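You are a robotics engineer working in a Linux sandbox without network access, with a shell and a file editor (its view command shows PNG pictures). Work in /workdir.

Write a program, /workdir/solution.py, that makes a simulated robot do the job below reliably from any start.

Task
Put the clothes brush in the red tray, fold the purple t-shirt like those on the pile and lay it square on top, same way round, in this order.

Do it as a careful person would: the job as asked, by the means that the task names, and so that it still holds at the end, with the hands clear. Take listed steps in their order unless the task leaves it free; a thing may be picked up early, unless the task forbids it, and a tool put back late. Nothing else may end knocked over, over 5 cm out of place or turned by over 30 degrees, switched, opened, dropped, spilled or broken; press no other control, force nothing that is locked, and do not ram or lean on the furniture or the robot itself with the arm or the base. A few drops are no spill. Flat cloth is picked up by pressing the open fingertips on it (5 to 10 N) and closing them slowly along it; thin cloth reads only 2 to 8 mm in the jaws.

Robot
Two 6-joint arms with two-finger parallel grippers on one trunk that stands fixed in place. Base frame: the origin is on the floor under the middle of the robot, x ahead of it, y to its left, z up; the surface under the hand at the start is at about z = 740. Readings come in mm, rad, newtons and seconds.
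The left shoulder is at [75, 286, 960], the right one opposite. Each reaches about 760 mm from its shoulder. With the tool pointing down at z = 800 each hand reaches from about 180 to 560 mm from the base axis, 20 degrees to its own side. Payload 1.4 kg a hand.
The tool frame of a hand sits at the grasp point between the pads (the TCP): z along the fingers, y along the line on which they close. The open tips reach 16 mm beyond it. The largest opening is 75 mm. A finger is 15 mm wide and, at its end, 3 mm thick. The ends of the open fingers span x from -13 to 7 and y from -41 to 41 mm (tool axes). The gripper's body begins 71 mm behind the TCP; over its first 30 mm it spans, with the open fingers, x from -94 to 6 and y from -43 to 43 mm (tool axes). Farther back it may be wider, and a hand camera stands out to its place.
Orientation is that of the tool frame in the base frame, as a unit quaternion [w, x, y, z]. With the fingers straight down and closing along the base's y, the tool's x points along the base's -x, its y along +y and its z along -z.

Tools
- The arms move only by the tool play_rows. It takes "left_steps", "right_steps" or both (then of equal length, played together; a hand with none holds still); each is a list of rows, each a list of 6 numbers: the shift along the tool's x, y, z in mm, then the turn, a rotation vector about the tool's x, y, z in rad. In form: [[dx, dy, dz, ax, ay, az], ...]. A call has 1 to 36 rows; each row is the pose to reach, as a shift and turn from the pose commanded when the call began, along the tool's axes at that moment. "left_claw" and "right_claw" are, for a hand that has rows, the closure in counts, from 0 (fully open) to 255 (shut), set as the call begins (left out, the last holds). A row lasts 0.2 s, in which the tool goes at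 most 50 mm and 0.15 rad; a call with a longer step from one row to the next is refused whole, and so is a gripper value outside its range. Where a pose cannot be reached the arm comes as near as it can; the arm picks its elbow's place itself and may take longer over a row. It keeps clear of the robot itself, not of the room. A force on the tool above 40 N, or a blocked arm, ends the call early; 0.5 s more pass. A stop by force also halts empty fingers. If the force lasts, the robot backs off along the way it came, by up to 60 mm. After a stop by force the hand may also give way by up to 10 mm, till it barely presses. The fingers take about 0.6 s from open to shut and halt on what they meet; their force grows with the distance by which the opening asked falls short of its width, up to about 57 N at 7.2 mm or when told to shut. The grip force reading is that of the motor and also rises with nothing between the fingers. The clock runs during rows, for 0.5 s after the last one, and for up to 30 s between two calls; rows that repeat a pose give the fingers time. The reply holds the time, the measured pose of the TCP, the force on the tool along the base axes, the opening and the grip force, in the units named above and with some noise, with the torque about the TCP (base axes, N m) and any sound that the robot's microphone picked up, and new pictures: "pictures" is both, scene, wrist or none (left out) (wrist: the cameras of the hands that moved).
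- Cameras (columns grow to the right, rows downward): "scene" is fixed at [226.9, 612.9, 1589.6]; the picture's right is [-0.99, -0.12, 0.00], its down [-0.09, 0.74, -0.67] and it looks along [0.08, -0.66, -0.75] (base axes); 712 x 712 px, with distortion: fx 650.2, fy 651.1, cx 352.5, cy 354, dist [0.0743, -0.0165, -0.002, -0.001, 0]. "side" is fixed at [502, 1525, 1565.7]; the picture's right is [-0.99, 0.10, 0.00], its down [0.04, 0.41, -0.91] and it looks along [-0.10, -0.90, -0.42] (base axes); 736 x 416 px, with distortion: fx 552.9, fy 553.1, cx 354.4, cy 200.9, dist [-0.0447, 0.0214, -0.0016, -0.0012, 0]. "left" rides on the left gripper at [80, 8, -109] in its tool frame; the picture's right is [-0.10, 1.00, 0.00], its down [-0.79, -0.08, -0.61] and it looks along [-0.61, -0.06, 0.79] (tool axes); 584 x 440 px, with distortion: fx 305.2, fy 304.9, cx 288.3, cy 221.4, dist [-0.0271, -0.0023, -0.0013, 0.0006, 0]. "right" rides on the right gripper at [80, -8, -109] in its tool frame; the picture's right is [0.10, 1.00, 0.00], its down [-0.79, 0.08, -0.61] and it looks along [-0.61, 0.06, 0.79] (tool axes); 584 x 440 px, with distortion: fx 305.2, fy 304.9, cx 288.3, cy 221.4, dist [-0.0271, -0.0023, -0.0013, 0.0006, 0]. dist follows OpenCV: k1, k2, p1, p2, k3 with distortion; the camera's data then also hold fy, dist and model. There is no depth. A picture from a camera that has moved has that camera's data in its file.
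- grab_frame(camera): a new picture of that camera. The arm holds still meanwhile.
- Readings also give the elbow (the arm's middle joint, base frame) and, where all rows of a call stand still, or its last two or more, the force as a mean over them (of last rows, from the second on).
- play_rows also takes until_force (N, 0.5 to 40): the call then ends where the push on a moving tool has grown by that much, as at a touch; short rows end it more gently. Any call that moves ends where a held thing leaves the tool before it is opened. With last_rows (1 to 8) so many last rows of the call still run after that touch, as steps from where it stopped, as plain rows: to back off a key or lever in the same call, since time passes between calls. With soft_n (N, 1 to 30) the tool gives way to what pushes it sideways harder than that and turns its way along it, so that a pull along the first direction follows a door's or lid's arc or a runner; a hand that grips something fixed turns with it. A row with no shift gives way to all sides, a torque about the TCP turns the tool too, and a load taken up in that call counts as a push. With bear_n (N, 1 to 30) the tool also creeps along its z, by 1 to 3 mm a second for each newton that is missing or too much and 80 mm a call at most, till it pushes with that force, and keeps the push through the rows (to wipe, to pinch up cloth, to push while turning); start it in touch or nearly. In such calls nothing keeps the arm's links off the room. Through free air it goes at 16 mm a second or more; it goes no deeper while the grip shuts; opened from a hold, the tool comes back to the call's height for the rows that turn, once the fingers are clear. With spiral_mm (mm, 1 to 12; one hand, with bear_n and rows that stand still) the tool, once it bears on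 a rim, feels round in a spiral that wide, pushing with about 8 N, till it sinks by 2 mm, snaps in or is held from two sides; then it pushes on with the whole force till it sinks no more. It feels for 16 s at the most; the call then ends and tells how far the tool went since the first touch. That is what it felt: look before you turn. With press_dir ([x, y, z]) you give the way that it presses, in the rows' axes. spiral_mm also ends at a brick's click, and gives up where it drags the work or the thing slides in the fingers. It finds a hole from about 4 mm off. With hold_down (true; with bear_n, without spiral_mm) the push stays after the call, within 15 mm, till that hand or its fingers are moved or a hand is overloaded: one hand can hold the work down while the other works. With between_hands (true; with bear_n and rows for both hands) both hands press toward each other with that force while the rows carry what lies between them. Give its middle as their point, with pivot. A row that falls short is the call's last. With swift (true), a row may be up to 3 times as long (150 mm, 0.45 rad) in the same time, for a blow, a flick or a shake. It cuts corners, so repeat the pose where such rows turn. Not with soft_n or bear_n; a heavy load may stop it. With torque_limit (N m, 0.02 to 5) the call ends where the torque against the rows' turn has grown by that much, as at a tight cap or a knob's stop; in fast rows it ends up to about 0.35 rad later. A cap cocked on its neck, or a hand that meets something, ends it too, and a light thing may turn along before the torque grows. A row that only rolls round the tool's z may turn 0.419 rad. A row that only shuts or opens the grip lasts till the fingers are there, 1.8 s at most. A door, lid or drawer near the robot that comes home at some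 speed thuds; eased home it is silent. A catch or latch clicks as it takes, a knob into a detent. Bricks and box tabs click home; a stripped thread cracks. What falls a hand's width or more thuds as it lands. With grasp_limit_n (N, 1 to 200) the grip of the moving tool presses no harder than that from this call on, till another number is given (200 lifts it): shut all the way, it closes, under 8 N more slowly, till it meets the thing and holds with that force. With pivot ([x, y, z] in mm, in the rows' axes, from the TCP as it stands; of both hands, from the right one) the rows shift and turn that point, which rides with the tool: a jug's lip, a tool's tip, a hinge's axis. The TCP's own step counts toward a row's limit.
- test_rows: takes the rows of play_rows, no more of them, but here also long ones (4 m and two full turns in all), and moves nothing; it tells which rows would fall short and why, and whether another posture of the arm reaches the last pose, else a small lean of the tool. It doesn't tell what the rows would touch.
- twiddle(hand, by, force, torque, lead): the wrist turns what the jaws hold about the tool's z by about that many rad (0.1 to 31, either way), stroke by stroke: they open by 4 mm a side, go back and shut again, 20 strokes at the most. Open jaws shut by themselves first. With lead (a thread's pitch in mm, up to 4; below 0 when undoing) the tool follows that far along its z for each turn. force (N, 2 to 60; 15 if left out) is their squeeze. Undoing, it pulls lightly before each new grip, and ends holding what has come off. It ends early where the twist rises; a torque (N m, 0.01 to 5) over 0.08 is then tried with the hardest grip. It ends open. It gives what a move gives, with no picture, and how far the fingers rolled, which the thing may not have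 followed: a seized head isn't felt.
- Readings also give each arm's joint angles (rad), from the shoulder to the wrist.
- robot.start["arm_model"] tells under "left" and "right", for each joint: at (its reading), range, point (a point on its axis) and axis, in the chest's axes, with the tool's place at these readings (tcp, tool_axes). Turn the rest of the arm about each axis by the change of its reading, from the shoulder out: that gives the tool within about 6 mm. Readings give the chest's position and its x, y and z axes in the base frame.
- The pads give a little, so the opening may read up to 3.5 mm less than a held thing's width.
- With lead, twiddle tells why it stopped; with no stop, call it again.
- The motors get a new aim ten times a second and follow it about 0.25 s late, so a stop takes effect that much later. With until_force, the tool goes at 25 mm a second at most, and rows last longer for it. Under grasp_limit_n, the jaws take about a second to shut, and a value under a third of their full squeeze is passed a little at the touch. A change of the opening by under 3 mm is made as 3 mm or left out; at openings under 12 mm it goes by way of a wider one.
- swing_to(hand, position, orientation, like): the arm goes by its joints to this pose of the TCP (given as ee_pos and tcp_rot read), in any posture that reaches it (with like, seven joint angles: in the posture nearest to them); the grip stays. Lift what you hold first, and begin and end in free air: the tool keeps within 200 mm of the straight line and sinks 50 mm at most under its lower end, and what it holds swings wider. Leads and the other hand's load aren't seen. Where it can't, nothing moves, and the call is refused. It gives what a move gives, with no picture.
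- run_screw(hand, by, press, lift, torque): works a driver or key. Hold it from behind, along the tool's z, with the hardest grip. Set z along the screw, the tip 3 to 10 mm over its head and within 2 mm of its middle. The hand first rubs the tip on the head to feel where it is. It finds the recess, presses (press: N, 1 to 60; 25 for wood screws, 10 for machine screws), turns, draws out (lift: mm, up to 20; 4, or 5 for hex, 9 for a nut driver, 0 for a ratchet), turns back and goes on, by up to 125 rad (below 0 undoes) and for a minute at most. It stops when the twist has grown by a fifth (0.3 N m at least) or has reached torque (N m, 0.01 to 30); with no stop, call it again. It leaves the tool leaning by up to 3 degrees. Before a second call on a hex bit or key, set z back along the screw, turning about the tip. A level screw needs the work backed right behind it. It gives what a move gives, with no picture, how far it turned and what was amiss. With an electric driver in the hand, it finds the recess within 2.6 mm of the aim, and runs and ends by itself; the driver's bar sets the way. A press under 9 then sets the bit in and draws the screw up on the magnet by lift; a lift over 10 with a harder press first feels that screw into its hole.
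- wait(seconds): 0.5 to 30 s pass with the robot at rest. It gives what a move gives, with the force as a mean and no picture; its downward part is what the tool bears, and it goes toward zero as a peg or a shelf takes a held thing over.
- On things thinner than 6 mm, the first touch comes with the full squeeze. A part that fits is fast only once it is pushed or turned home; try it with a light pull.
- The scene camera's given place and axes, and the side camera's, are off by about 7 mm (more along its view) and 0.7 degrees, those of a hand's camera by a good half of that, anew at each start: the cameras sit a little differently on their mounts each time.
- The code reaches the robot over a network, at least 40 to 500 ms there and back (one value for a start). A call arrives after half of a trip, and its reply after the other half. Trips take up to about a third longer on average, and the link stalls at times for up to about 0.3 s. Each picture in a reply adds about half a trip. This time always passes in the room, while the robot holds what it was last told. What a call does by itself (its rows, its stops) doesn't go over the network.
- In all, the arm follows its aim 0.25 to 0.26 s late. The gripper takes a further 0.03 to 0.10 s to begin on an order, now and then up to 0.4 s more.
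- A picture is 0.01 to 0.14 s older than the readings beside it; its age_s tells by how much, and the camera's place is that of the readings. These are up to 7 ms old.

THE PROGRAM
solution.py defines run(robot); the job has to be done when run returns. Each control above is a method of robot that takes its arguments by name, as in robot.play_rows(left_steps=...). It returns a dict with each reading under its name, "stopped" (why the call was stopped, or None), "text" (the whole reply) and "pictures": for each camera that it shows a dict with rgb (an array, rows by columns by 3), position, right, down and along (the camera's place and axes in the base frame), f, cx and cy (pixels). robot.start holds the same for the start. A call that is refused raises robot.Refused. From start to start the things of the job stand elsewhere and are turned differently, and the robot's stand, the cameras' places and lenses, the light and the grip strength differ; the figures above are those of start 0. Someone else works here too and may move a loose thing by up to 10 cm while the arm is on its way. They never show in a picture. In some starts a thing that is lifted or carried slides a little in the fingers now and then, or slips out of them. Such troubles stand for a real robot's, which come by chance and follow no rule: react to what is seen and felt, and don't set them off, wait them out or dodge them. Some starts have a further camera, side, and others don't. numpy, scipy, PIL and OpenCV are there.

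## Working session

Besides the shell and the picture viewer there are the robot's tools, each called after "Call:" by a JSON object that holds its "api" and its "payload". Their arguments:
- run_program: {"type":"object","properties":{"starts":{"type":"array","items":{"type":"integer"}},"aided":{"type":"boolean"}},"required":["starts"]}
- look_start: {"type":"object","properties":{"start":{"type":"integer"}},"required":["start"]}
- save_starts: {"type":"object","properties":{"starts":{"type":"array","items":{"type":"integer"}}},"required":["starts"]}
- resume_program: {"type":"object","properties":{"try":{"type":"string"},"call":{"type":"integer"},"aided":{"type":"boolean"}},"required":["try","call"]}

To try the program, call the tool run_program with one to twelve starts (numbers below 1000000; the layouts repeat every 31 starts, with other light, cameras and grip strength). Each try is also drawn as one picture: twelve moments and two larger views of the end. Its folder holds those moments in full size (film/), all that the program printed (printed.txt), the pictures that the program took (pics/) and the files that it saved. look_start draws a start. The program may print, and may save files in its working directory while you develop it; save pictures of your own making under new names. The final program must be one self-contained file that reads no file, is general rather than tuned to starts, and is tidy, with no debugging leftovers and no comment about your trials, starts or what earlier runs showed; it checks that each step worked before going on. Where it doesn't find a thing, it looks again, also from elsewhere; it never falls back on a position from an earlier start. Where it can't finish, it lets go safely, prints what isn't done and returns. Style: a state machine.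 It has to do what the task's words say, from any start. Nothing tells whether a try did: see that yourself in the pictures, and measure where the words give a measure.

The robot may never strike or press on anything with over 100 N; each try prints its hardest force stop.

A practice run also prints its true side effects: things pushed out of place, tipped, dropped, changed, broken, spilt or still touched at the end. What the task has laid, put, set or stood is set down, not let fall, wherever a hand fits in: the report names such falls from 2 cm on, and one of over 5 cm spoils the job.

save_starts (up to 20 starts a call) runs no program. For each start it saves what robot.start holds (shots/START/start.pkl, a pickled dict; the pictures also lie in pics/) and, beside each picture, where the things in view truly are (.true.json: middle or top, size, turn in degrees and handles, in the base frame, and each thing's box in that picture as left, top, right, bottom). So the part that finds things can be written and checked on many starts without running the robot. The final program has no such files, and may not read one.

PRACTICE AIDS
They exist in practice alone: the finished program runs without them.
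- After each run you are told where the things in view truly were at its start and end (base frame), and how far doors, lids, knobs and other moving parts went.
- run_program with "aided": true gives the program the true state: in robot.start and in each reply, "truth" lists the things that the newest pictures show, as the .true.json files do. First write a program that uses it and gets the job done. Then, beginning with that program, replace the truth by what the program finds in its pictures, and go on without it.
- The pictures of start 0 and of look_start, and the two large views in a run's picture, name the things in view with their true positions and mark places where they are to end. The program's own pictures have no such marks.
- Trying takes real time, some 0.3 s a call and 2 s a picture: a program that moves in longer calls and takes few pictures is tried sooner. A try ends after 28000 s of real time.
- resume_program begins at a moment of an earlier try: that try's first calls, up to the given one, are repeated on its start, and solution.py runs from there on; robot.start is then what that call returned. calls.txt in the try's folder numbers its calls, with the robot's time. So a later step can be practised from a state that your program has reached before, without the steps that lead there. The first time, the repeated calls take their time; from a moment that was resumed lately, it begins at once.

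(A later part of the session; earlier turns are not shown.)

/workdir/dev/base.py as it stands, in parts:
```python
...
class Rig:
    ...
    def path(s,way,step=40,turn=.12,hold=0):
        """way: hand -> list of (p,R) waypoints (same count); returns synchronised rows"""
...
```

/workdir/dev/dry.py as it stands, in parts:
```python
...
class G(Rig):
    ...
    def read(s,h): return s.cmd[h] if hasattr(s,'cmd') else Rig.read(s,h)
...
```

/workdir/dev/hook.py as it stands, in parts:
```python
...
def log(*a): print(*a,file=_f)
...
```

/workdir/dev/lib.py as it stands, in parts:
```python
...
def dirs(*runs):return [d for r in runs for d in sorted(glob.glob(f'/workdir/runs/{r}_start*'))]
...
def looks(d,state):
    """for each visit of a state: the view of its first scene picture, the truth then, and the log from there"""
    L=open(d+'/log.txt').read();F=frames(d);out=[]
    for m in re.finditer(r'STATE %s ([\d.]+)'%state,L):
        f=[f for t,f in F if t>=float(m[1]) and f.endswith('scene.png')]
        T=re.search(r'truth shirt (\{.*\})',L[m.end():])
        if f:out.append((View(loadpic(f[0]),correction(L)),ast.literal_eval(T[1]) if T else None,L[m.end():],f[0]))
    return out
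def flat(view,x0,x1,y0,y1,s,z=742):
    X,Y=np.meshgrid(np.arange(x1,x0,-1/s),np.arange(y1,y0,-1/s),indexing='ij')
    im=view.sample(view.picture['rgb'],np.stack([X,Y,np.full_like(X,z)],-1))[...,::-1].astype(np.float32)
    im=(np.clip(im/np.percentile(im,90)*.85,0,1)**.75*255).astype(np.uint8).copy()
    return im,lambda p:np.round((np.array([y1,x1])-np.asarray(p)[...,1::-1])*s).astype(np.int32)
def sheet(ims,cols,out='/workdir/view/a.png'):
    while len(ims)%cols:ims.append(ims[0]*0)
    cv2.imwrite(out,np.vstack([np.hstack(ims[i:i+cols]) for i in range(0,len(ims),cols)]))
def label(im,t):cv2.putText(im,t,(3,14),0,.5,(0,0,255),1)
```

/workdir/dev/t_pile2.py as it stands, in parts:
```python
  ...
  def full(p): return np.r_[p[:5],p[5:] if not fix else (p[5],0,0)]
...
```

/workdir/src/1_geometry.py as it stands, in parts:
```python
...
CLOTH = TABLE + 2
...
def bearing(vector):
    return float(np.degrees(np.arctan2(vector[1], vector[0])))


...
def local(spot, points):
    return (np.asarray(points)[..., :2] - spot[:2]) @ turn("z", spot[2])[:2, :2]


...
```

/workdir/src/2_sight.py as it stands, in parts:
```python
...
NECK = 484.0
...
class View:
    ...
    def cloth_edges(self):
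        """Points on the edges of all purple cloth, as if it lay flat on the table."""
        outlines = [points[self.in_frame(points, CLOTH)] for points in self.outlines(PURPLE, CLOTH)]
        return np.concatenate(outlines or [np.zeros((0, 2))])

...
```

View /workdir/view/a.png

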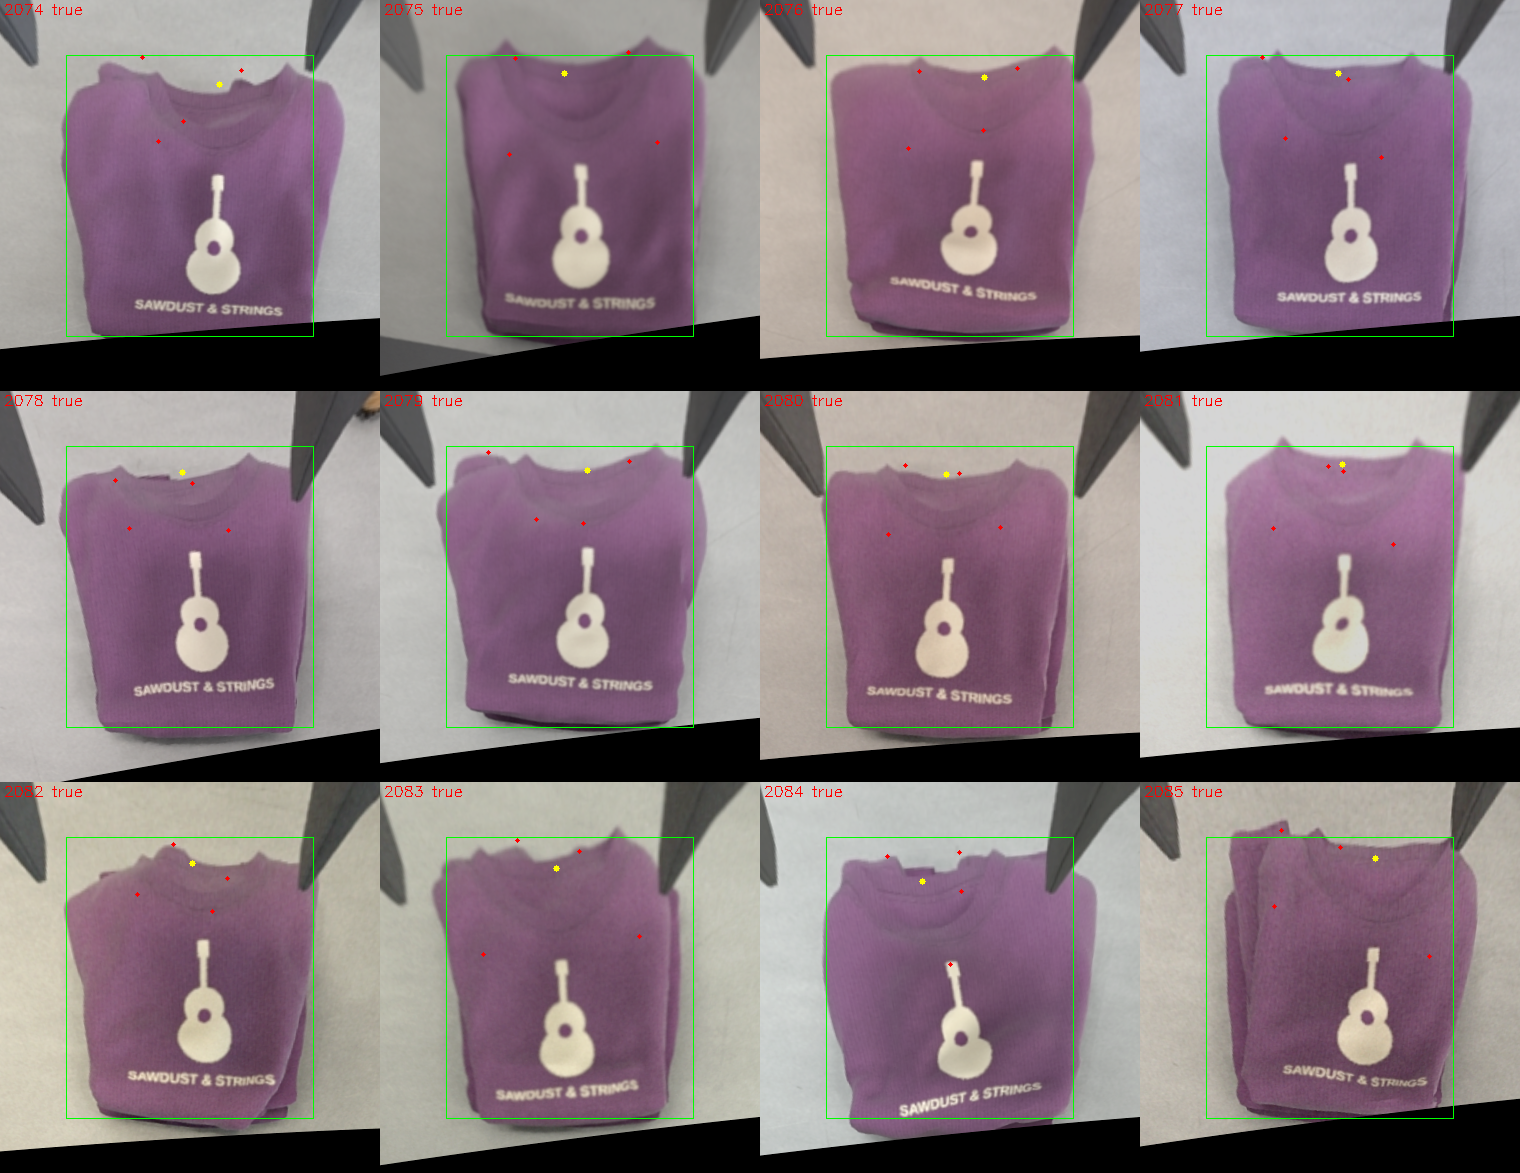

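```bash
cd /workdir; cat runs/029_start2085/log.txt | cut -c1-260 | sed -n '/STATE find_flat_shirt/,$p' | grep -v "^    >" | head -150
```

```text
STATE find_flat_shirt 53.5 cpu 2.3
find ['shirt'] [234.5  59.9  -0. ] 0.99
   truth clothes brush [720.0, -383.0, 757.0] -1.0 0
   truth shirt {'own_corners': [[237.0, 243.0, 742.0], [235.0, -120.0, 742.0], [620.0, -214.0, 742.0], [621.0, 334.0, 742.0]], 'corners': [[235.0, -120.0, 742.0], [620.0, -214.0, 742.0], [621.0, 334.0, 742.0], [237.0, 243.0, 742.0]], 'neck': [718.0, 60.0, 742.
   truth red tray [365.0, 395.0, 754.0] 0.0 0
   truth folded purple t-shirt [452.0, -374.0, 771.0] 14.0 0
STATE draw_shirt 53.5 cpu 2.5
[23] move<move<travel<pinch rows=20 t=59.4 real=5 stop=None
    left tip [262.  189.6 763.7] off [ 1.4 -0.3  2. ] lag [0. 0. 0.] rot [ 0.2 -0.4  0. ] F [0.1, 0.0, 2.0] w 45.6 0.1
    right tip [261.9 -68.  763.8] off [1.4 2.  2.1] lag [0. 0. 0.] rot [ 0.6 -0.2  0. ] F [-0.6, -0.6, 1.2] w 45.5 0.0
has_moved ('shirt',) False
[24] move<move<pinch<draw_shirt rows=4 t=61.4 real=9 stop=None
    left tip [261.6 189.8 737.4] off [ 4.7 -3.6 11.7] lag [0. 0. 0.] rot [ 0.  -0.5  0.2] F [0.9, 1.1, 10.8] w 45.6 0.1
    right tip [261.7 -68.  745. ] off [ 3.5  6.8 19.3] lag [0. 0. 0.] rot [ 1.2  0.  -0.2] F [0.7, -1.0, 10.1] w 45.5 0.0
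[25] grip<pinch<draw_shirt<g rows=1 t=64.3 real=44 stop=None
    left tip [255.4 185.6 737.5] off [-1.4 -7.8 11.8] lag [0. 0. 0.] rot [-1.7  0.9  0.5] F [-0.3, 0.1, 8.6] w 3.2 33.3
    right tip [260.2 -64.2 745. ] off [ 2.  10.5 19.4] lag [0. 0. 0.] rot [ 2.6  0.9 -0.7] F [0.4, -0.9, 10.5] w 3.6 37.0
[26] move<move<draw_shirt<g rows=6 t=66.3 real=27 stop=None
    left tip [216.2 184.  748.4] off [ 2.2 -5.9 -0.3] lag [0. 0. 0.] rot [-1.9 -0.1  0.3] F [1.1, -0.3, -0.5] w 3.2 33.3
    right tip [217.8 -62.2 748.8] off [3.9 7.9 0.1] lag [0. 0. 0.] rot [ 1.7 -0.2 -0.2] F [1.7, 2.4, -0.1] w 3.6 36.7
[27] grip<draw_shirt<g<<module> rows=1 t=67.5 real=13 stop=None
    left tip [213.1 189.1 748.1] off [-1.  -0.8 -0.6] lag [0. 0. 0.] rot [-0.3  0.   0.3] F [1.6, 0.0, -0.8] w 45.8 0.0
    right tip [215.4 -66.5 747.7] off [ 1.5  3.6 -1. ] lag [0. 0. 0.] rot [ 0.9 -0.2 -0.3] F [0.9, -0.2, -0.3] w 46.1 0.1
[28] move<move<shift<draw_shirt rows=5 t=69.3 real=8 stop=None
    left tip [242.7 190.7 876.4] off [-1.3  0.8 -2.3] lag [0. 0. 0.] rot [-0.2  0.5 -0.1] F [-1.2, -0.2, -2.2] w 45.8 0.0
    right tip [242.2 -68.5 876.3] off [-1.8  1.6 -2.3] lag [0. 0. 0.] rot [-0.1  0.3 -0.2] F [-0.3, -0.1, -1.6] w 46.1 0.0
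STATE find_flat_shirt 69.3 cpu 2.7
[29] move<move<travel<park rows=15 t=73.3 real=5 stop=None
    left tip [ 85.2 573.  901.9] off [ 1.4  1.3 -2.3] lag [0. 0. 0.] rot [-0.2  0.   0.1] F [0.3, 0.5, 0.1] w 45.8 0.0
    right tip [  85.5 -571.9  904.8] off [ 1.7 -0.1  0.5] lag [0. 0. 0.] rot [ 0.2 -0.3 -0.1] F [0.8, -0.1, 0.3] w 46.1 0.1
find ['shirt'] [183.8  63.6  -0.5] 0.78
   truth clothes brush [720.0, -383.0, 757.0] -1.0 0
   truth shirt {'own_corners': [[189.0, 222.0, 742.0], [190.0, -114.0, 741.0], [570.0, -212.0, 743.0], [572.0, 333.0, 742.0]], 'corners': [[190.0, -114.0, 741.0], [570.0, -212.0, 743.0], [572.0, 333.0, 742.0], [189.0, 222.0, 742.0]], 'neck': [668.0, 60.0, 742.
   truth red tray [365.0, 395.0, 754.0] 0.0 0
   truth folded purple t-shirt [452.0, -374.0, 771.0] 14.0 0
STATE fold_side 73.3 cpu 2.8
[30] move<move<travel<pinch rows=23 t=79.4 real=6 stop=None
    right tip [626.6 -22.8 767.6] off [1.6 2.4 3.5] lag [0. 0. 0.] rot [ 0.1 -0.4  0.1] F [7.7, 4.5, -1.3] w 46.1 0.1
    left tip [211.6 -11.  765.7] off [ 2.5 -1.4  4. ] lag [0. 0. 0.] rot [-0.1 -0.4 -0.1] F [2.4, -1.8, -0.4] w 45.8 0.1
has_moved ('shirt',) False
[31] move<move<pinch<fold_side rows=4 t=81.4 real=10 stop=None
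    right tip [627.5 -22.1 744.9] off [11.4  7.7 16.8] lag [0. 0. 0.] rot [ 1.1 -2.7  0.1] F [3.8, 1.4, 2.6] w 46.1 0.1
    left tip [210.5 -10.4 740.2] off [ 2.4 -6.7 14.5] lag [0. 0. 0.] rot [-1.2  0.3  0.2] F [0.8, -0.2, 8.3] w 45.8 0.1
[32] grip<pinch<fold_side<g rows=1 t=84.1 real=42 stop=None
    right tip [626.2 -21.6 745.1] off [10.1  8.2 17. ] lag [0. 0. 0.] rot [ 1.5 -2.6  0.4] F [0.6, 0.5, 1.8] w 2.9 32.6
    left tip [208.9 -10.  740.1] off [ 0.9 -6.3 14.4] lag [0. 0. 0.] rot [-1.8  0.9  0.2] F [1.7, 0.8, 7.5] w 3.1 34.0
[33] move<move<fold_side<g rows=11 t=87.1 real=40 stop=None
    right tip [619.7 112.5 921.6] off [ -5.3  -2.5 -14.6] lag [0. 0. 0.] rot [-1.1  1.9  0.2] F [-1.6, -1.0, -0.7] w 2.9 32.6
    left tip [215.5 118.  866.4] off [ 1.9  1.  -2.9] lag [0. 0. 0.] rot [ 0.5 -0.6  0.2] F [1.1, -0.8, 0.3] w 3.1 33.7
   truth clothes brush [720.0, -383.0, 757.0] -1.0 0
   truth shirt {'own_corners': [[191.0, 187.0, 744.0], [204.0, 97.0, 777.0], [600.0, 72.0, 745.0], [566.0, 302.0, 741.0]], 'corners': [[194.0, 100.0, 742.0], [683.0, 132.0, 799.0], [555.0, 309.0, 742.0], [191.0, 187.0, 744.0]], 'neck': [660.0, 123.0, 854.0], '
   truth red tray [365.0, 395.0, 754.0] 0.0 0
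[34] move<move<fold_side<g rows=12 t=90.7 real=46 stop=None
    right tip [626.1 -77.6 749.5] off [1.1 7.4 1.4] lag [0. 0. 0.] rot [ 0.3 -0.2  0.7] F [4.5, 2.3, -0.3] w 2.9 33.0
    left tip [210.9 -73.8 748.5] off [ 1.8 -0.8  2.7] lag [0. 0. 0.] rot [-0.7 -0.4  0.1] F [-3.3, 4.6, 3.0] w 3.1 33.7
   truth clothes brush [720.0, -383.0, 757.0] -1.0 0
   truth shirt {'own_corners': [[188.0, 152.0, 743.0], [197.0, 12.0, 741.0], [594.0, 75.0, 741.0], [567.0, 265.0, 742.0]], 'corners': [[198.0, -81.0, 754.0], [679.0, -62.0, 754.0], [567.0, 265.0, 742.0], [188.0, 152.0, 743.0]], 'neck': [667.0, -7.0, 742.0], 't
   truth folded purple t-shirt [452.0, -374.0, 771.0] 14.0 0
   truth folded purple t-shirt [451.0, -364.0, 750.0] 12.0 0
[35] grip<fold_side<g<<module> rows=1 t=92.5 real=20 stop=None
    left tip [210.3 -74.6 748.3] off [ 1.3 -1.6  2.5] lag [0. 0. 0.] rot [-0.4 -0.2 -0.1] F [0.6, -0.5, 0.8] w 45.9 0.0
    right tip [626.9 -82.8 748.1] off [1.9 2.2 0. ] lag [0. 0. 0.] rot [ 0.2 -0.1  0.2] F [2.2, 0.7, -0.9] w 45.8 0.3
[36] move<move<travel<fold_side rows=9 t=95.2 real=16 stop=None
    left tip [290.6 116.8 872.2] off [ 0.6 -3.2 -1.8] lag [0. 0. 0.] rot [-0.3  0.1  0.3] F [1.5, -1.4, -0.8] w 45.9 0.0
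    right tip [ 489.5 -319.5  885.4] off [ 2.8  0.5 -0.1] lag [0. 0. 0.] rot [-0.2  0.  -0. ] F [4.6, 0.6, 0.5] w 45.8 0.0
STATE find_flat_shirt 95.2 cpu 3.1
[37] move<move<travel<park rows=13 t=98.6 real=5 stop=None
    left tip [ 84.6 571.7 903. ] off [ 0.8  0.  -1.2] lag [0. 0. 0.] rot [ 0.   0.2 -0.3] F [0.3, 1.6, -0.3] w 45.9 0.0
    right tip [  86.5 -573.6  904.8] off [ 2.7 -1.9  0.6] lag [0. 0. 0.] rot [0.  0.  0.2] F [0.3, -3.4, 0.6] w 45.8 0.0
find ['onceR'] [186.8 -14.7   1.5] 0.87
   truth clothes brush [720.0, -383.0, 757.0] -1.0 0
   truth shirt {'own_corners': [[188.0, 152.0, 743.0], [197.0, 13.0, 742.0], [593.0, 76.0, 741.0], [567.0, 264.0, 742.0]], 'corners': [[198.0, -84.0, 749.0], [656.0, -86.0, 751.0], [567.0, 264.0, 742.0], [188.0, 152.0, 743.0]], 'neck': [664.0, -6.0, 742.0], 't
   truth red tray [365.0, 395.0, 754.0] 0.0 0
   truth folded purple t-shirt [452.0, -374.0, 771.0] 14.0 0
STATE fold_side 98.6 cpu 3.4
[38] move<move<travel<pinch rows=22 t=104.5 real=6 stop=None
    left tip [625.6  82.8 769.7] off [ 1.3 -1.1  6.2] lag [0. 0. 0.] rot [-0.3 -0.2 -0.2] F [0.7, -0.4, 0.4] w 45.9 0.0
    right tip [211.7  52.6 766.1] off [2.3 0.6 4.4] lag [0. 0. 0.] rot [ 0.2 -0.4  0.5] F [0.2, -0.1, 1.8] w 45.8 0.0
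has_moved ('shirt',) False
[39] move<move<pinch<fold_side rows=4 t=106.5 real=13 stop=None
    left tip [627.3  81.8 746.3] off [11.9 -5.2 18.8] lag [0. 0. 0.] rot [-1.  -2.4 -0. ] F [3.7, -1.6, 3.9] w 45.9 0.1
    right tip [209.6  53.4 747.3] off [ 0.9  7.1 21.6] lag [0. 0. 0.] rot [ 1.3  0.7 -0.1] F [2.7, -0.6, 9.2] w 45.8 0.1
[40] grip<pinch<fold_side<g rows=1 t=109.4 real=35 stop=None
    left tip [626.6  81.4 746.2] off [11.2 -5.7 18.7] lag [0. 0. 0.] rot [-1.2 -2.4 -0.2] F [-2.7, 1.0, 3.4] w 3.6 33.2
    right tip [208.   53.5 747.2] off [-0.6  7.2 21.5] lag [0. 0. 0.] rot [ 1.6  1.3 -0.4] F [0.7, -1.4, 9.5] w 3.4 33.6
[41] move<move<fold_side<g rows=11 t=112.6 real=37 stop=None
    left tip [621.1 -94.1 930. ] off [-3.2  2.9 -5.9] lag [0. 0. 0.] rot [0.6 1.4 0.3] F [-10.0, 6.6, -2.2] w 3.6 33.1
    right tip [216.6 -99.2 867.3] off [ 3.7 -0.2 -1.9] lag [0. 0. 0.] rot [-0.8 -0.4 -0. ] F [1.4, 0.6, -0.3] w 3.2 33.5
   truth clothes brush [720.0, -383.0, 757.0] -1.0 0
   truth shirt {'own_corners': [[198.0, -69.0, 796.0], [214.0, 23.0, 742.0], [588.0, 102.0, 744.0], [599.0, -48.0, 760.0]], 'corners': [[200.0, -100.0, 879.0], [674.0, -102.0, 926.0], [588.0, 102.0, 744.0], [214.0, 34.0, 742.0]], 'neck': [668.0, -87.0, 868.0],
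   truth folded purple t-shirt [452.0, -374.0, 771.0] 14.0 0
   truth folded purple t-shirt [451.0, -364.0, 750.0] 12.0 0
[42] move<move<fold_side<g rows=12 t=116.2 real=58 stop=None
    left tip [624.6  95.7 751.8] off [ 0.4 -7.3  3.7] lag [0. 0. 0.] rot [-0.9 -0.2 -0.9] F [3.1, -1.1, 1.4] w 3.6 33.0
    right tip [211.3  91.9 752.3] off [3.1 0.9 6.6] lag [0. 0. 0.] rot [ 0.5 -0.2 -0.2] F [-0.7, -5.0, 2.9] w 3.2 33.3
   truth clothes brush [720.0, -383.0, 757.0] -1.0 0
   truth shirt {'own_corners': [[185.0, 47.0, 753.0], [211.0, 60.0, 741.0], [590.0, 127.0, 741.0], [582.0, -31.0, 745.0]], 'corners': [[665.0, -61.0, 746.0], [682.0, 79.0, 750.0], [192.0, 108.0, 749.0], [203.0, -36.0, 750.0]], 'neck': [668.0, 23.0, 742.0], 'to
   truth red tray [365.0, 395.0, 754.0] 0.0 0
[43] grip<fold_side<g<<module> rows=1 t=117.9 real=17 stop=None
    left tip [624.9 101.  749.4] off [ 0.6 -2.   1.3] lag [0. 0. 0.] rot [-0.3 -0.2  0. ] F [-3.7, 1.9, 0.2] w 45.9 0.1
    right tip [210.9  93.6 751.5] off [2.6 2.6 5.8] lag [0. 0. 0.] rot [ 0.7 -0.3 -0.2] F [0.0, -1.5, 1.2] w 45.8 0.0
[44] move<move<travel<fold_side rows=8 t=120.3 real=13 stop=None
    left tip [490.7 321.4 883. ] off [ 3.9  1.4 -2.5] lag [0. 0. 0.] rot [ 0.1 -0.2 -0.1] F [-4.2, 0.6, -1.7] w 45.9 0.1
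    right tip [ 290.7 -116.6  873. ] off [ 0.7  3.4 -1. ] lag [0. 0. 0.] rot [ 0.5  0.2 -0.1] F [2.8, 3.4, -1.0] w 45.8 0.0
STATE find_strip 120.3 cpu 3.7
[45] move<move<travel<park rows=13 t=123.8 real=3 stop=None
    left tip [ 84.5 574.7 902.6] off [ 0.7  3.  -1.6] lag [0. 0. 0.] rot [-0.  -0.3 -0.2] F [-0.1, 0.2, 0.4] w 45.9 0.0
    right tip [  85.7 -570.8  904.5] off [1.9 1.  0.2] lag [0. 0. 0.] rot [0.3 0.2 0. ] F [-0.3, 0.9, -0.9] w 45.8 0.1
find ['strip'] [183.6  35.2  -1.2] 0.63
find ['pile'] [ 455.  -368.7   15.6] 1.0
   truth clothes brush [720.0, -383.0, 757.0] -1.0 0
   truth shirt {'own_corners': [[186.0, 31.0, 753.0], [210.0, 51.0, 741.0], [589.0, 124.0, 741.0], [580.0, -33.0, 745.0]], 'corners': [[206.0, -45.0, 749.0], [664.0, -62.0, 745.0], [677.0, 81.0, 744.0], [186.0, 99.0, 748.0]], 'neck': [665.0, 22.0, 742.0], 'top
   truth red tray [365.0, 395.0, 754.0] 0.0 0
   truth folded purple t-shirt [452.0, -374.0, 771.0] 14.0 0
measure (array([184.5,  24.6,   1. ]), np.float64(154.62552209609322))
STATE fetch_pile 123.8 cpu 4.1
[46] move<move<travel<push_pile rows=13 t=128.1 real=4 stop=None
    right tip [ 511.2 -506.   812.3] off [-2.9  0.8  1.3] lag [0. 0. 0.] rot [0.2 0.2 0.1] F [-4.9, 2.5, 0.9] w 74.8 0.0
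has_moved ('pile',) False
[47] move<move<feel_down<push_pile rows=7 t=130.8 real=2 stop=None
    right tip [ 517.4 -506.9  742.5] off [ 3.8 -0.6  3.5] lag [ 2.9 -0.8  0. ] rot [-0.  -0.3 -0. ] F [-2.3, 0.8, 0.3] w 74.8 0.1
[48] move<move<feel_down<push_pile rows=2 t=132.0 real=1 stop=None
    right tip [ 517.3 -507.2  742.1] off [ 7.5 -3.  15.2] lag [ 2.9 -0.8  0. ] rot [-0.4 -0.9  0.1] F [4.0, -2.1, 6.4] w 74.8 0.0
[49] move<move<push_pile<fetch_pile rows=2 t=133.2 real=1 stop=None
    right tip [ 512.8 -504.7  749. ] off [-1.4  2.1 -0.1] lag [ 2.9 -0.8  0. ] rot [0.3 0.5 0. ] F [-2.9, 1.6, 0.5] w 74.8 0.1
[50] move<move<push_pile<fetch_pile rows=18 t=137.5 real=9 stop=None
    right tip [ 433.3 -337.6  750.5] off [ 7.2 -9.2  1.4] lag [ 2.9 -0.8  0. ] rot [-1.6 -0.8 -0.1] F [2.6, -1.7, -1.2] w 74.8 0.1
[51] move<move<shift<settle rows=1 t=138.6 real=3 stop=None
    right tip [ 431.4 -326.2  749.1] off [ 5.2  2.1 -0. ] lag [1.9 9.1 0. ] rot [-1.3 -0.5 -0. ] F [-1.8, -0.3, 1.2] w 74.8 0.0
[52] move<move<push_pile<fetch_pile rows=6 t=140.5 real=2 stop=None
    right tip [ 396.9 -344.4  894.9] off [ 2.3  8.3 -4.2] lag [1.9 9.1 0. ] rot [-0.3  0.5 -0. ] F [-0.1, -0.2, -1.2] w 74.8 0.1
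STATE find_strip 140.5 cpu 4.3
[53] move<move<travel<park rows=10 t=143.3 real=3 stop=None
    right tip [  84.8 -573.8  904.7] off [ 1.1 -2.1  0.4] lag [0. 0. 0.] rot [0.2 0.4 0.3] F [0.9, -1.2, -1.1] w 74.8 0.0
find ['strip'] [183.6  35.   -1.2] 0.63
find ['pile'] [ 412.7 -210.6   10.6] 0.89
   truth clothes brush [720.0, -383.0, 757.0] -1.0 0
   truth shirt {'own_corners': [[186.0, 31.0, 753.0], [210.0, 51.0, 741.0], [589.0, 124.0, 741.0], [580.0, -33.0, 745.0]], 'corners': [[206.0, -45.0, 749.0], [664.0, -62.0, 745.0], [677.0, 81.0, 744.0], [186.0, 99.0, 748.0]], 'neck': [665.0, 22.0, 742.0], 'top
   truth red tray [365.0, 395.0, 754.0] 0.0 0
measure (array([184.4,  24.4,   1. ]), np.float64(154.73508580535338))
STATE fold_onto_pile 143.3 cpu 4.6
[54] move<move<travel<pinch rows=26 t=150.1 real=6 stop=None
    left tip [436.8  75.9 772.7] off [ 1.2 -0.4  4.6] lag [0. 0. 0.] rot [-0.2 -0.4 -0.1] F [0.6, 0.0, 0.8] w 74.9 0.1
    right tip [438.8 -17.3 771.1] off [1.6 1.1 4.7] lag [0. 0. 0.] rot [ 0.2 -0.5  0.2] F [1.0, -0.3, -0.1] w 74.8 0.3
has_moved ('shirt',) False
has_moved ('pile',) False
[55] move<move<pinch<fold_onto_pile rows=5 t=152.3 real=17 stop=None
    left tip [438.3  75.9 743.9] off [ 11.1 -11.2  21.8] lag [0. 0. 0.] rot [-2.9 -1.7 -0.3] F [-0.5, 1.0, 9.8] w 74.8 0.0
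    right tip [439.3 -18.4 745. ] off [ 8.8  9.1 24.6] lag [0. 0. 0.] rot [ 1.6 -1.7 -0. ] F [1.9, -0.3, 10.7] w 74.8 0.2
[56] grip<pinch<fold_onto_pile<g rows=1 t=155.8 real=65 stop=None
```

```bash
cd /workdir; cat dev/stages.py dev/sides.py dev/trace2.py dev/hang.py
```

```text
"""stages.py run: the shirt's own corners after each stage, across its middle line"""
import re,glob,ast,numpy as np,sys
np.set_printoptions(precision=0,suppress=True,linewidth=200)
r=sys.argv[1]
def last(L): return ast.literal_eval(re.findall(r'truth shirt (\{.*\})',L)[-1])
f=lambda a:' '.join('%4d'%x for x in a)
print('start s| once: hemL  hemR slvR slvL | strip: hemL hemR slvR slvL  edgeHL edgeHR shL shR | (v from neck line) u: slvR slvL | hang1 hemL hemR slvR slvL FL FR| hang2')
for d in sorted(glob.glob(f'/workdir/runs/{r}_start*')):
    L=open(d+'/log.txt').read()
    P=L.split('STATE fold_side')
    if len(P)<3:continue
    a,b=last(P[0]),last(P[1]);c=ast.literal_eval(re.findall(r'truth shirt (\{.*\})',P[2])[0])
    v=lambda T,k='own_corners':np.array(T[k])[:,1]-T['neck'][1]
    side=1 if v(b)[3]<150 else -1
    C=np.array(c['corners']);C=C[np.argsort(C[:,0])];h=np.sort(C[:2,1])[::-1]-c['neck'][1];s=np.sort(C[2:,1])[::-1]-c['neck'][1]
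    H=[ast.literal_eval(x) for x in re.findall(r'truth shirt (\{.*\})',L.split('STATE fold_onto_pile')[-1])[:2]]
    print(d[-4:],'%2d|'%side,f(v(b)),'|',f(v(c)),' ',f(h),f(s),'|',f(np.array(c['own_corners'])[2:,0]-c['neck'][0]+484),'|',' | '.join(f(v(x))+' z '+f(np.r_[np.array(x['own_corners'])[:2,2],x['neck'][2]]-781) for x in H[:1]))
import re,glob,sys,numpy as np
for d in sorted(glob.glob(f'/workdir/runs/{sys.argv[1]}_start*')):
    L=open(d+'/log.txt').read()
    for k,P in enumerate(L.split('STATE fold_side')[1:]):
        P=P.split('STATE')[0];out=[]
        calls=re.split(r'\n\[\d+\] ',P)[1:]
        g=[i for i,c in enumerate(calls) if c.startswith('grip<pinch')]
        def rd(c):return {m[1]:(np.array(m[2].split(),float),np.array(m[3].split(),float),np.array(m[4].split(','),float),float(m[5])) for m in re.finditer(r'(left|right) tip \[(.*?)\] off \[(.*?)\].*F \[(.*?)\] w ([\d.]+)',c)}
        A=rd(calls[g[0]]);U=rd(calls[g[-1]+1]);E=rd(calls[g[-1]+2])
        print(d[-4:],k,'n%d'%len(g),' | '.join('%s at %4d %4d %3d F%4.1f w%3.1f top w%3.1f off%3d%4d%4d end %4d %4d %3d off%3d%3d'%(h[0],*A[h][0],A[h][2][2],A[h][3],U[h][3],*U[h][1],*E[h][0],*E[h][1][:2]) for h in A))
"""trace2.py run: the hem corner from the pinch before it, at the top and at the end"""
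import re,glob,ast,numpy as np,sys
for d in sorted(glob.glob(f'/workdir/runs/{sys.argv[1]}_start*')):
    L=open(d+'/log.txt').read();S=L.split('STATE fold_side')
    for k,P in enumerate(S[1:]):
        B=ast.literal_eval(re.findall(r'truth shirt (\{.*\})',S[k])[-1]);fit=re.findall(r"find \[.*?\] \[(.*?)\]",S[k])[-1]
        P=re.split('STATE (?:fold|draw|fetch)',P)[0];tips={};rows=[];first={};W={}
        for l in P.split('\n'):
            m=re.match(r'\s+(left|right) tip \[(.*?)\].* w ([\d.]+)',l)
            if m and float(m[3])<20:tips[m[1]]=np.array(m[2].split(),float);first.setdefault(m[1],tips[m[1]]);W.setdefault(m[1],[]).append(float(m[3]))
            m=re.match(r'\s+truth shirt (\{.*\})',l)
            if m and tips:rows.append((dict(tips),ast.literal_eval(m[1])))
        if not rows:continue
        t=rows[0][0];s=1 if t['left'][0]>t['right'][0] else -1;far,near=('left','right')[::s]
        hi,si=(0,3) if s==1 else (1,2)
        g=lambda p,q:'%4d,%4d,%4d'%(p[0]-q[0],s*(p[1]-q[1]),p[2]-q[2])
        print(d[-4:],k,'%2d'%s,'hem',g(B['own_corners'][hi],first[near]),'|',g(rows[0][1]['own_corners'][hi],t[near]),'|',g(rows[4][1]['own_corners'][hi],rows[4][0][near]),W[near][:2],' slv',g(B['own_corners'][si],first[far]),'|',g(rows[0][1]['own_corners'][si],t[far]),'|',g(rows[4][1]['own_corners'][si],rows[4][0][far]),W[far][:2],'fit',fit,'neck',B['neck'][:2])
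"""hang.py run: the shirt's own corners and neck in the frame of the two pinches, at each look during the half fold"""
import re,glob,ast,numpy as np,sys
f=lambda a:'%4d,%4d,%4d'%tuple(a)
for d in sorted(glob.glob(f'/workdir/runs/{sys.argv[1]}_start*')):
    L=open(d+'/log.txt').read();A=L.split('STATE fold_onto_pile')
    if len(A)<2:continue
    first=1 if len(sys.argv)<3 else int(sys.argv[2])
    P=A[-1].split('STATE')[0];tips={}
    for l in P.split('\n'):
        m=re.match(r'\s+(left|right) tip \[(.*?)\].* w ([\d.]+)',l)
        if m:tips[m[1]]=np.array(m[2].split(),float);w=float(m[3])
        m=re.match(r'\s+truth shirt (\{.*\})',l)
        if m and w<25:
            T=ast.literal_eval(m[1]);c=(tips['left']+tips['right'])/2;v=tips['left']-tips['right'];span=np.hypot(*v[:2]);dz=v[2];v=v[:2]/span;u=np.array([v[1],-v[0]])
            g=lambda p:((np.array(p[:2])-c[:2])@u,(np.array(p[:2])-c[:2])@v,p[2]-c[2])
            print(d[-4:],'z%4d span%4d dz%3d|'%(c[2],span,dz),' | '.join(f(g(p)) for p in T['own_corners']+[T['neck']]))
```

```bash
cd /workdir; cat > dev/strips.py <<'E'
"""strips.py RUN [state] [visit]: the shirt seen from above at a look, with the truth"""
import sys;sys.path.insert(0,'/workdir/dev')
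from lib import *
st=sys.argv[2] if len(sys.argv)>2 else 'find_strip';k=int(sys.argv[3]) if len(sys.argv)>3 else 0
ims=[];w=150 if st=='find_strip' else 330
for d in dirs(sys.argv[1]):
    A=looks(d,st)
    if not A:continue
    v,T,L,f=A[k];y=T['neck'][1]
    im,px=flat(v,160,720,y-w,y+w,.85 if w==150 else .58,750 if w==150 else 744)
    for c in T['own_corners']:cv2.circle(im,px(c),2,(0,0,255),-1)
    for c in T['corners']:cv2.circle(im,px(c),2,(255,255,0),-1)
    cv2.circle(im,px(T['neck']),2,(0,255,255),-1)
    for s in (-100,100):cv2.line(im,px((160,y+s)),px((720,y+s)),(0,255,0),1)
    m=re.search(r'measure \(array\(\[(.*?)\]\), (?:np.float64\()?([\d.]+)',L)
    label(im,d[-4:]+(' w%.0f c%.0f'%(float(m[2]),float(m[1].split(',')[1])-y) if m else ''));ims.append(im)
sheet(ims,6 if w==150 else 4)
E
python3 dev/strips.py 029
```

```text
(no output)
```

View /workdir/view/a.png

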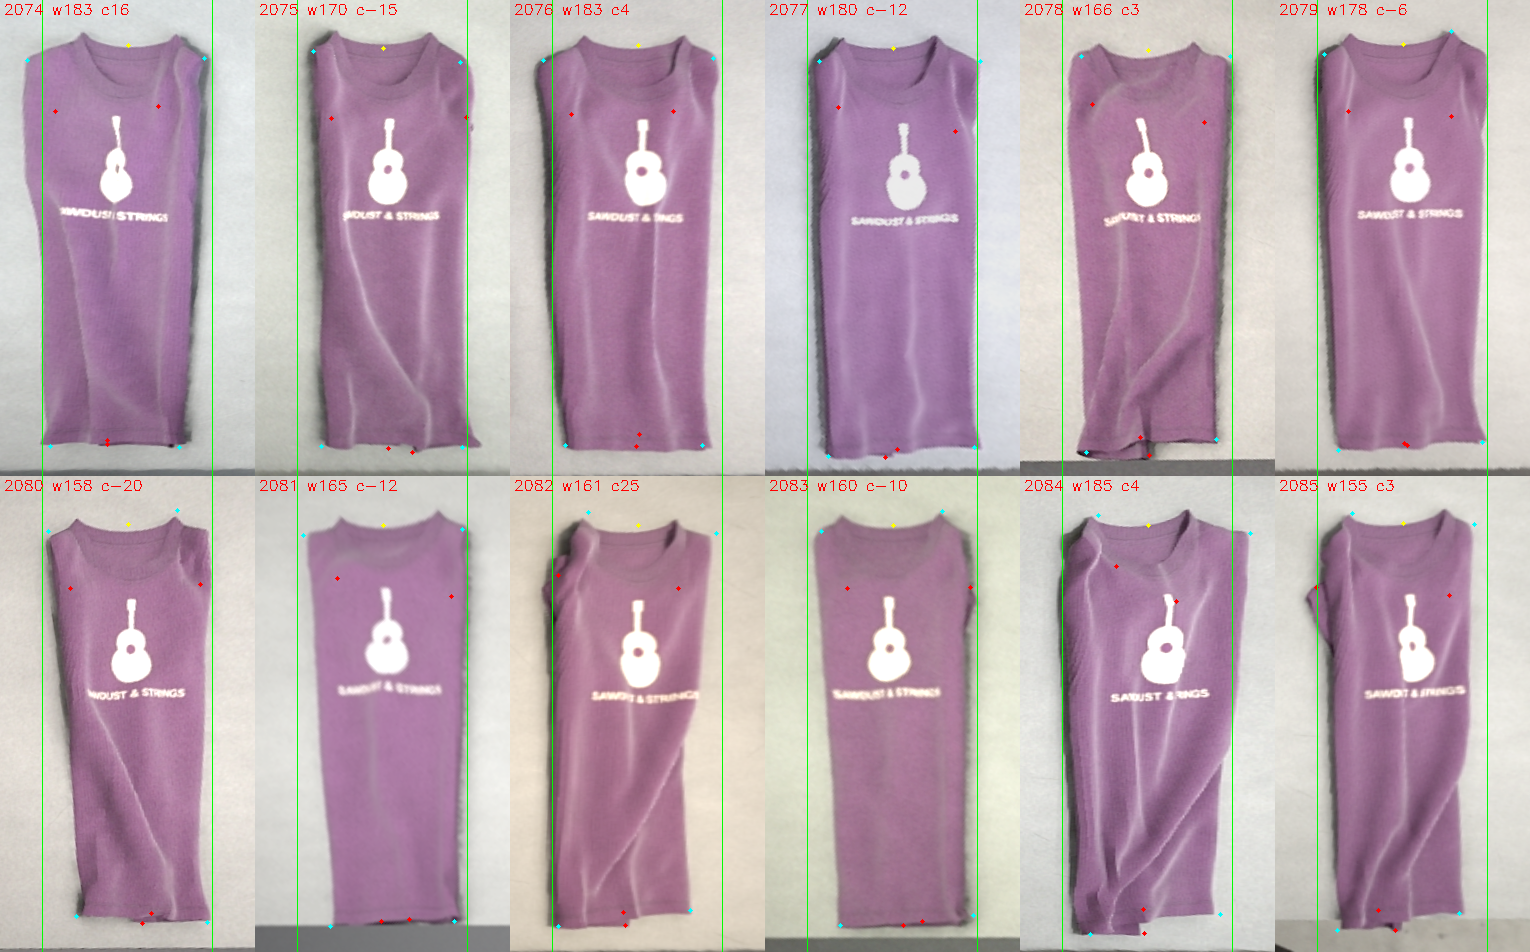

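```bash
cd /workdir; cat > dev/creases.py <<'E'
"""creases.py RUN...: the strip's flanks from the true neck (first, second side), and the final corners"""
import sys;sys.path.insert(0,'/workdir/dev')
from lib import *
def flanks(v,T,bands=((400,450),(330,390),(230,280),(20,70))):
    strip=np.array([T['neck'][0]-484,T['neck'][1],0.]);edge=v.cloth_edges()
    ht=4+np.clip(local(strip,edge)[:,:1],0,NECK)/60
    u,w=local(strip,edge+(v.eye[:2]-edge)*ht/(v.eye[2]-CLOTH)).T
    return np.array([[np.percentile(np.r_[s*w[(u>a)&(u<b)&(s*w>40)&(s*w<135)],[]] if np.any((u>a)&(u<b)&(s*w>40)&(s*w<135)) else [np.nan],40) for s in (1,-1)] for a,b in bands])
if __name__=='__main__':
  R=[]
  for d in dirs(*sys.argv[1:]):
    A=looks(d,'find_strip')
    if not A:continue
    v,T,L,f=A[0];full=open(d+'/log.txt').read();s=1 if "['onceL']" in full else -1
    F=flanks(v,T)[:,::s]
    E=[ast.literal_eval(x) for x in re.findall(r'truth shirt (\{.*\})',full.split('STATE fold_onto_pile')[-1])]
    E=[e for e in E if e['top_z']<840]
    out=''
    if E:
        e=E[0];C=np.array(e['corners'])[:,:2];C=C[np.argsort(C[:,0])];far=C[2:][np.argsort(-C[2:,1])];near=C[:2][np.argsort(-C[:2,1])]
        ax=np.r_[e['neck'][:2],bearing(far.mean(0)-near.mean(0))]
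        out='final far %4d %4d near %4d %4d'%(*(local(ax,far)[:,1]*[1,-1])[::s],*(local(ax,near)[:,1]*[1,-1])[::s])
    print(d[-13:-10],d[-4:],'%2d'%s,'draw' if 'STATE draw' in full else '    ',' | '.join('%4.0f %4.0f'%tuple(x) for x in F),out)
E
python3 dev/creases.py 027 028 029; grep -h "^variant" runs/027*/log.txt runs/028*/log.txt | cut -c1-140
```

```text
027 2053 -1        83  108 |   87  110 |   89  105 |   94   99 final far   95  121 near   81  106
027 2054 -1 draw   95  104 |   91  102 |   88   91 |   78   88 final far  109  121 near   85   97
027 2055 -1        87   93 |   92   86 |   81   86 |   51   70 final far   60   96 near   65  101
027 2056  1        90   83 |   88   82 |   98   78 |  101   73 final far  102  105 near   82   85
027 2057 -1 draw   82   87 |   86   89 |   90   90 |   94   78 final far   74  153 near   47  125
027 2058  1        78   93 |   78   90 |   81   90 |   73  106 final far  148   87 near  112   51
027 2059  1       107   71 |  106   76 |  108   75 |  116   61 final far  125   78 near  113   66
027 2060 -1        91  102 |   89  103 |   88   93 |   84   85 final far  109   94 near  104   89
027 2061 -1 draw   96  100 |  103   95 |  122   87 |  nan   74 final far  100  126 near   85  111
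027 2062  1       101   85 |  102   81 |  108   77 |  102   61 final far  111   80 near  103   72
027 2063  1        94   79 |   96   75 |  100   73 |  104   74 final far  102   97 near   86   80
027 2064  1        78   94 |   83   92 |   87   88 |   92   80 final far  104  101 near   89   86
028 2065 -1        92   93 |   95   95 |  101   89 |  103   77 final far   98  121 near   79  102
028 2066 -1 draw   86   95 |   90   87 |   90   84 |   84   74 final far  111   88 near   93   70
028 2067  1       108   90 |  107   86 |  111   83 |  109   89 final far   95  110 near   84   99
028 2068 -1 draw   83  103 |   84  104 |   84  100 |   91  104 final far   81  132 near   64  116
028 2069  1        96   97 |   91   96 |   90   93 |   83   97 final far  111  101 near   92   82
028 2070 -1 draw   96   87 |   91   86 |   88   86 |   89   82 final far  102  103 near   86   87
028 2071  1       104   88 |  100   87 |  100   88 |   94   87 final far  114   89 near  100   75
028 2072  1       101   87 |   98   85 |   99   79 |  109   70 final far  126   93 near   99   66
028 2073 -1       105   77 |  101   79 |   99   80 |  101   78 final far   99  114 near   79   94
029 2074  1       115   87 |  117   85 |  102   78 |  100   62 final far  108  105 near   93   90
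029 2075  1        83  102 |   76  100 |   70   94 |   64  102 final far  102   86 near   89   73
029 2076  1       115   86 |  105   85 |  103   82 |   85   83 final far  133   87 near  109   63
029 2077  1        94   95 |   89   92 |   87   96 |   76   99 final far   98  103 near   84   90
029 2078 -1        95   88 |   90   90 |   83   83 |   74   77 final far  111  102 near   84   75
029 2079  1        98   95 |   94   91 |   90   91 |   77   89 final far  117   92 near  101   76
029 2080  1        90   94 |   81   89 |   69   89 |   51   90 final far  103  100 near   82   80
029 2081  1        83  100 |   78   96 |   74   93 |   59   87 final far  102   92 near   82   73
029 2082 -1        78  103 |   72  101 |   57   99 |   62   95 final far  109  117 near   60   68
029 2083  1        86   91 |   81   86 |   75   85 |   65   82 final far   95   83 near   81   68
029 2084 -1       110   98 |  107   99 |   98   93 |   74   83 final far  144   72 near  122   50
029 2085 -1 draw   76   96 |   76   96 |   77   82 |   69   74 final far   81  131 near   49   99
variant {'HEM_PINCH': (26, 74), 'SHOULDER_PINCH': (442, 88), 'LAY_DRAG': 20, 'LAY_INSET': 22} {'shirt': array([184.,  60.,   0.]), 'pile': a
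variant {'HEM_PINCH': (26, 74), 'SHOULDER_PINCH': (442, 88), 'LAY_DRAG': 0, 'LAY_INSET': 22} {'shirt': array([234.,  60.,   0.]), 'pile': ar
variant {'HEM_PINCH': (26, 64), 'SHOULDER_PINCH': (442, 88), 'LAY_DRAG': 20, 'LAY_INSET': 22} {'shirt': array([184., 110.,   0.]), 'pile': a
variant {'HEM_PINCH': (26, 64), 'SHOULDER_PINCH': (442, 88), 'LAY_DRAG': 0, 'LAY_INSET': 22} {'shirt': array([184.,  10.,   0.]), 'pile': ar
variant {'HEM_PINCH': (26, 70), 'SHOULDER_PINCH': (442, 80), 'LAY_DRAG': 20, 'LAY_INSET': 22} {'shirt': array([234.,  60.,   0.]), 'pile': a
variant {'HEM_PINCH': (26, 70), 'SHOULDER_PINCH': (442, 80), 'LAY_DRAG': 0, 'LAY_INSET': 22} {'shirt': array([184., -40.,   0.]), 'pile': ar
variant {'HEM_PINCH': (26, 74), 'SHOULDER_PINCH': (442, 88), 'LAY_DRAG': 20, 'LAY_INSET': 22} {'shirt': array([184., -40.,   0.]), 'pile': a
variant {'HEM_PINCH': (26, 74), 'SHOULDER_PINCH': (442, 88), 'LAY_DRAG': 0, 'LAY_INSET': 22} {'shirt': array([184.,  60.,   0.]), 'pile': ar
variant {'HEM_PINCH': (26, 64), 'SHOULDER_PINCH': (442, 88), 'LAY_DRAG': 20, 'LAY_INSET': 22} {'shirt': array([234.,  60.,   0.]), 'pile': a
variant {'HEM_PINCH': (26, 64), 'SHOULDER_PINCH': (442, 88), 'LAY_DRAG': 0, 'LAY_INSET': 22} {'shirt': array([184.,  10.,   0.]), 'pile': ar
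variant {'HEM_PINCH': (26, 70), 'SHOULDER_PINCH': (442, 80), 'LAY_DRAG': 20, 'LAY_INSET': 22} {'shirt': array([184.,  10.,   0.]), 'pile': a
variant {'HEM_PINCH': (26, 70), 'SHOULDER_PINCH': (442, 80), 'LAY_DRAG': 0, 'LAY_INSET': 22} {'shirt': array([184.,  10.,   0.]), 'pile': ar
variant {'HEM_PINCH': (26, 78), 'SHOULDER_PINCH': (442, 90), 'HEM_LAY': ((200, 188), (100, 72), (30, 11), (0, 2)), 'LAY_DRAG': 10, 'LAY_INSE
variant {'HEM_PINCH': (26, 78), 'SHOULDER_PINCH': (442, 90), 'HEM_LAY': ((190, 120), (100, 66), (30, 11), (0, 2)), 'LAY_DRAG': 10, 'LAY_INSE
variant {'HEM_PINCH': (26, 78), 'SHOULDER_PINCH': (442, 90), 'HEM_LAY': ((140, 112), (80, 58), (30, 11), (0, 2)), 'LAY_DRAG': 10, 'LAY_INSET
variant {'HEM_PINCH': (26, 78), 'SHOULDER_PINCH': (442, 90), 'HEM_LAY': ((200, 188), (100, 72), (30, 11), (0, 2)), 'LAY_DRAG': 10, 'LAY_INSE
variant {'HEM_PINCH': (26, 78), 'SHOULDER_PINCH': (442, 90), 'HEM_LAY': ((190, 120), (100, 66), (30, 11), (0, 2)), 'LAY_DRAG': 10, 'LAY_INSE
variant {'HEM_PINCH': (26, 78), 'SHOULDER_PINCH': (442, 90), 'HEM_LAY': ((140, 112), (80, 58), (30, 11), (0, 2)), 'LAY_DRAG': 10, 'LAY_INSET
variant {'HEM_PINCH': (26, 78), 'SHOULDER_PINCH': (442, 90), 'HEM_LAY': ((200, 188), (100, 72), (30, 11), (0, 2)), 'LAY_DRAG': 10, 'LAY_INSE
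variant {'HEM_PINCH': (26, 78), 'SHOULDER_PINCH': (442, 90), 'HEM_LAY': ((190, 120), (100, 66), (30, 11), (0, 2)), 'LAY_DRAG': 10, 'LAY_INSE
variant {'HEM_PINCH': (26, 78), 'SHOULDER_PINCH': (442, 90), 'HEM_LAY': ((140, 112), (80, 58), (30, 11), (0, 2)), 'LAY_DRAG': 10, 'LAY_INSET
```

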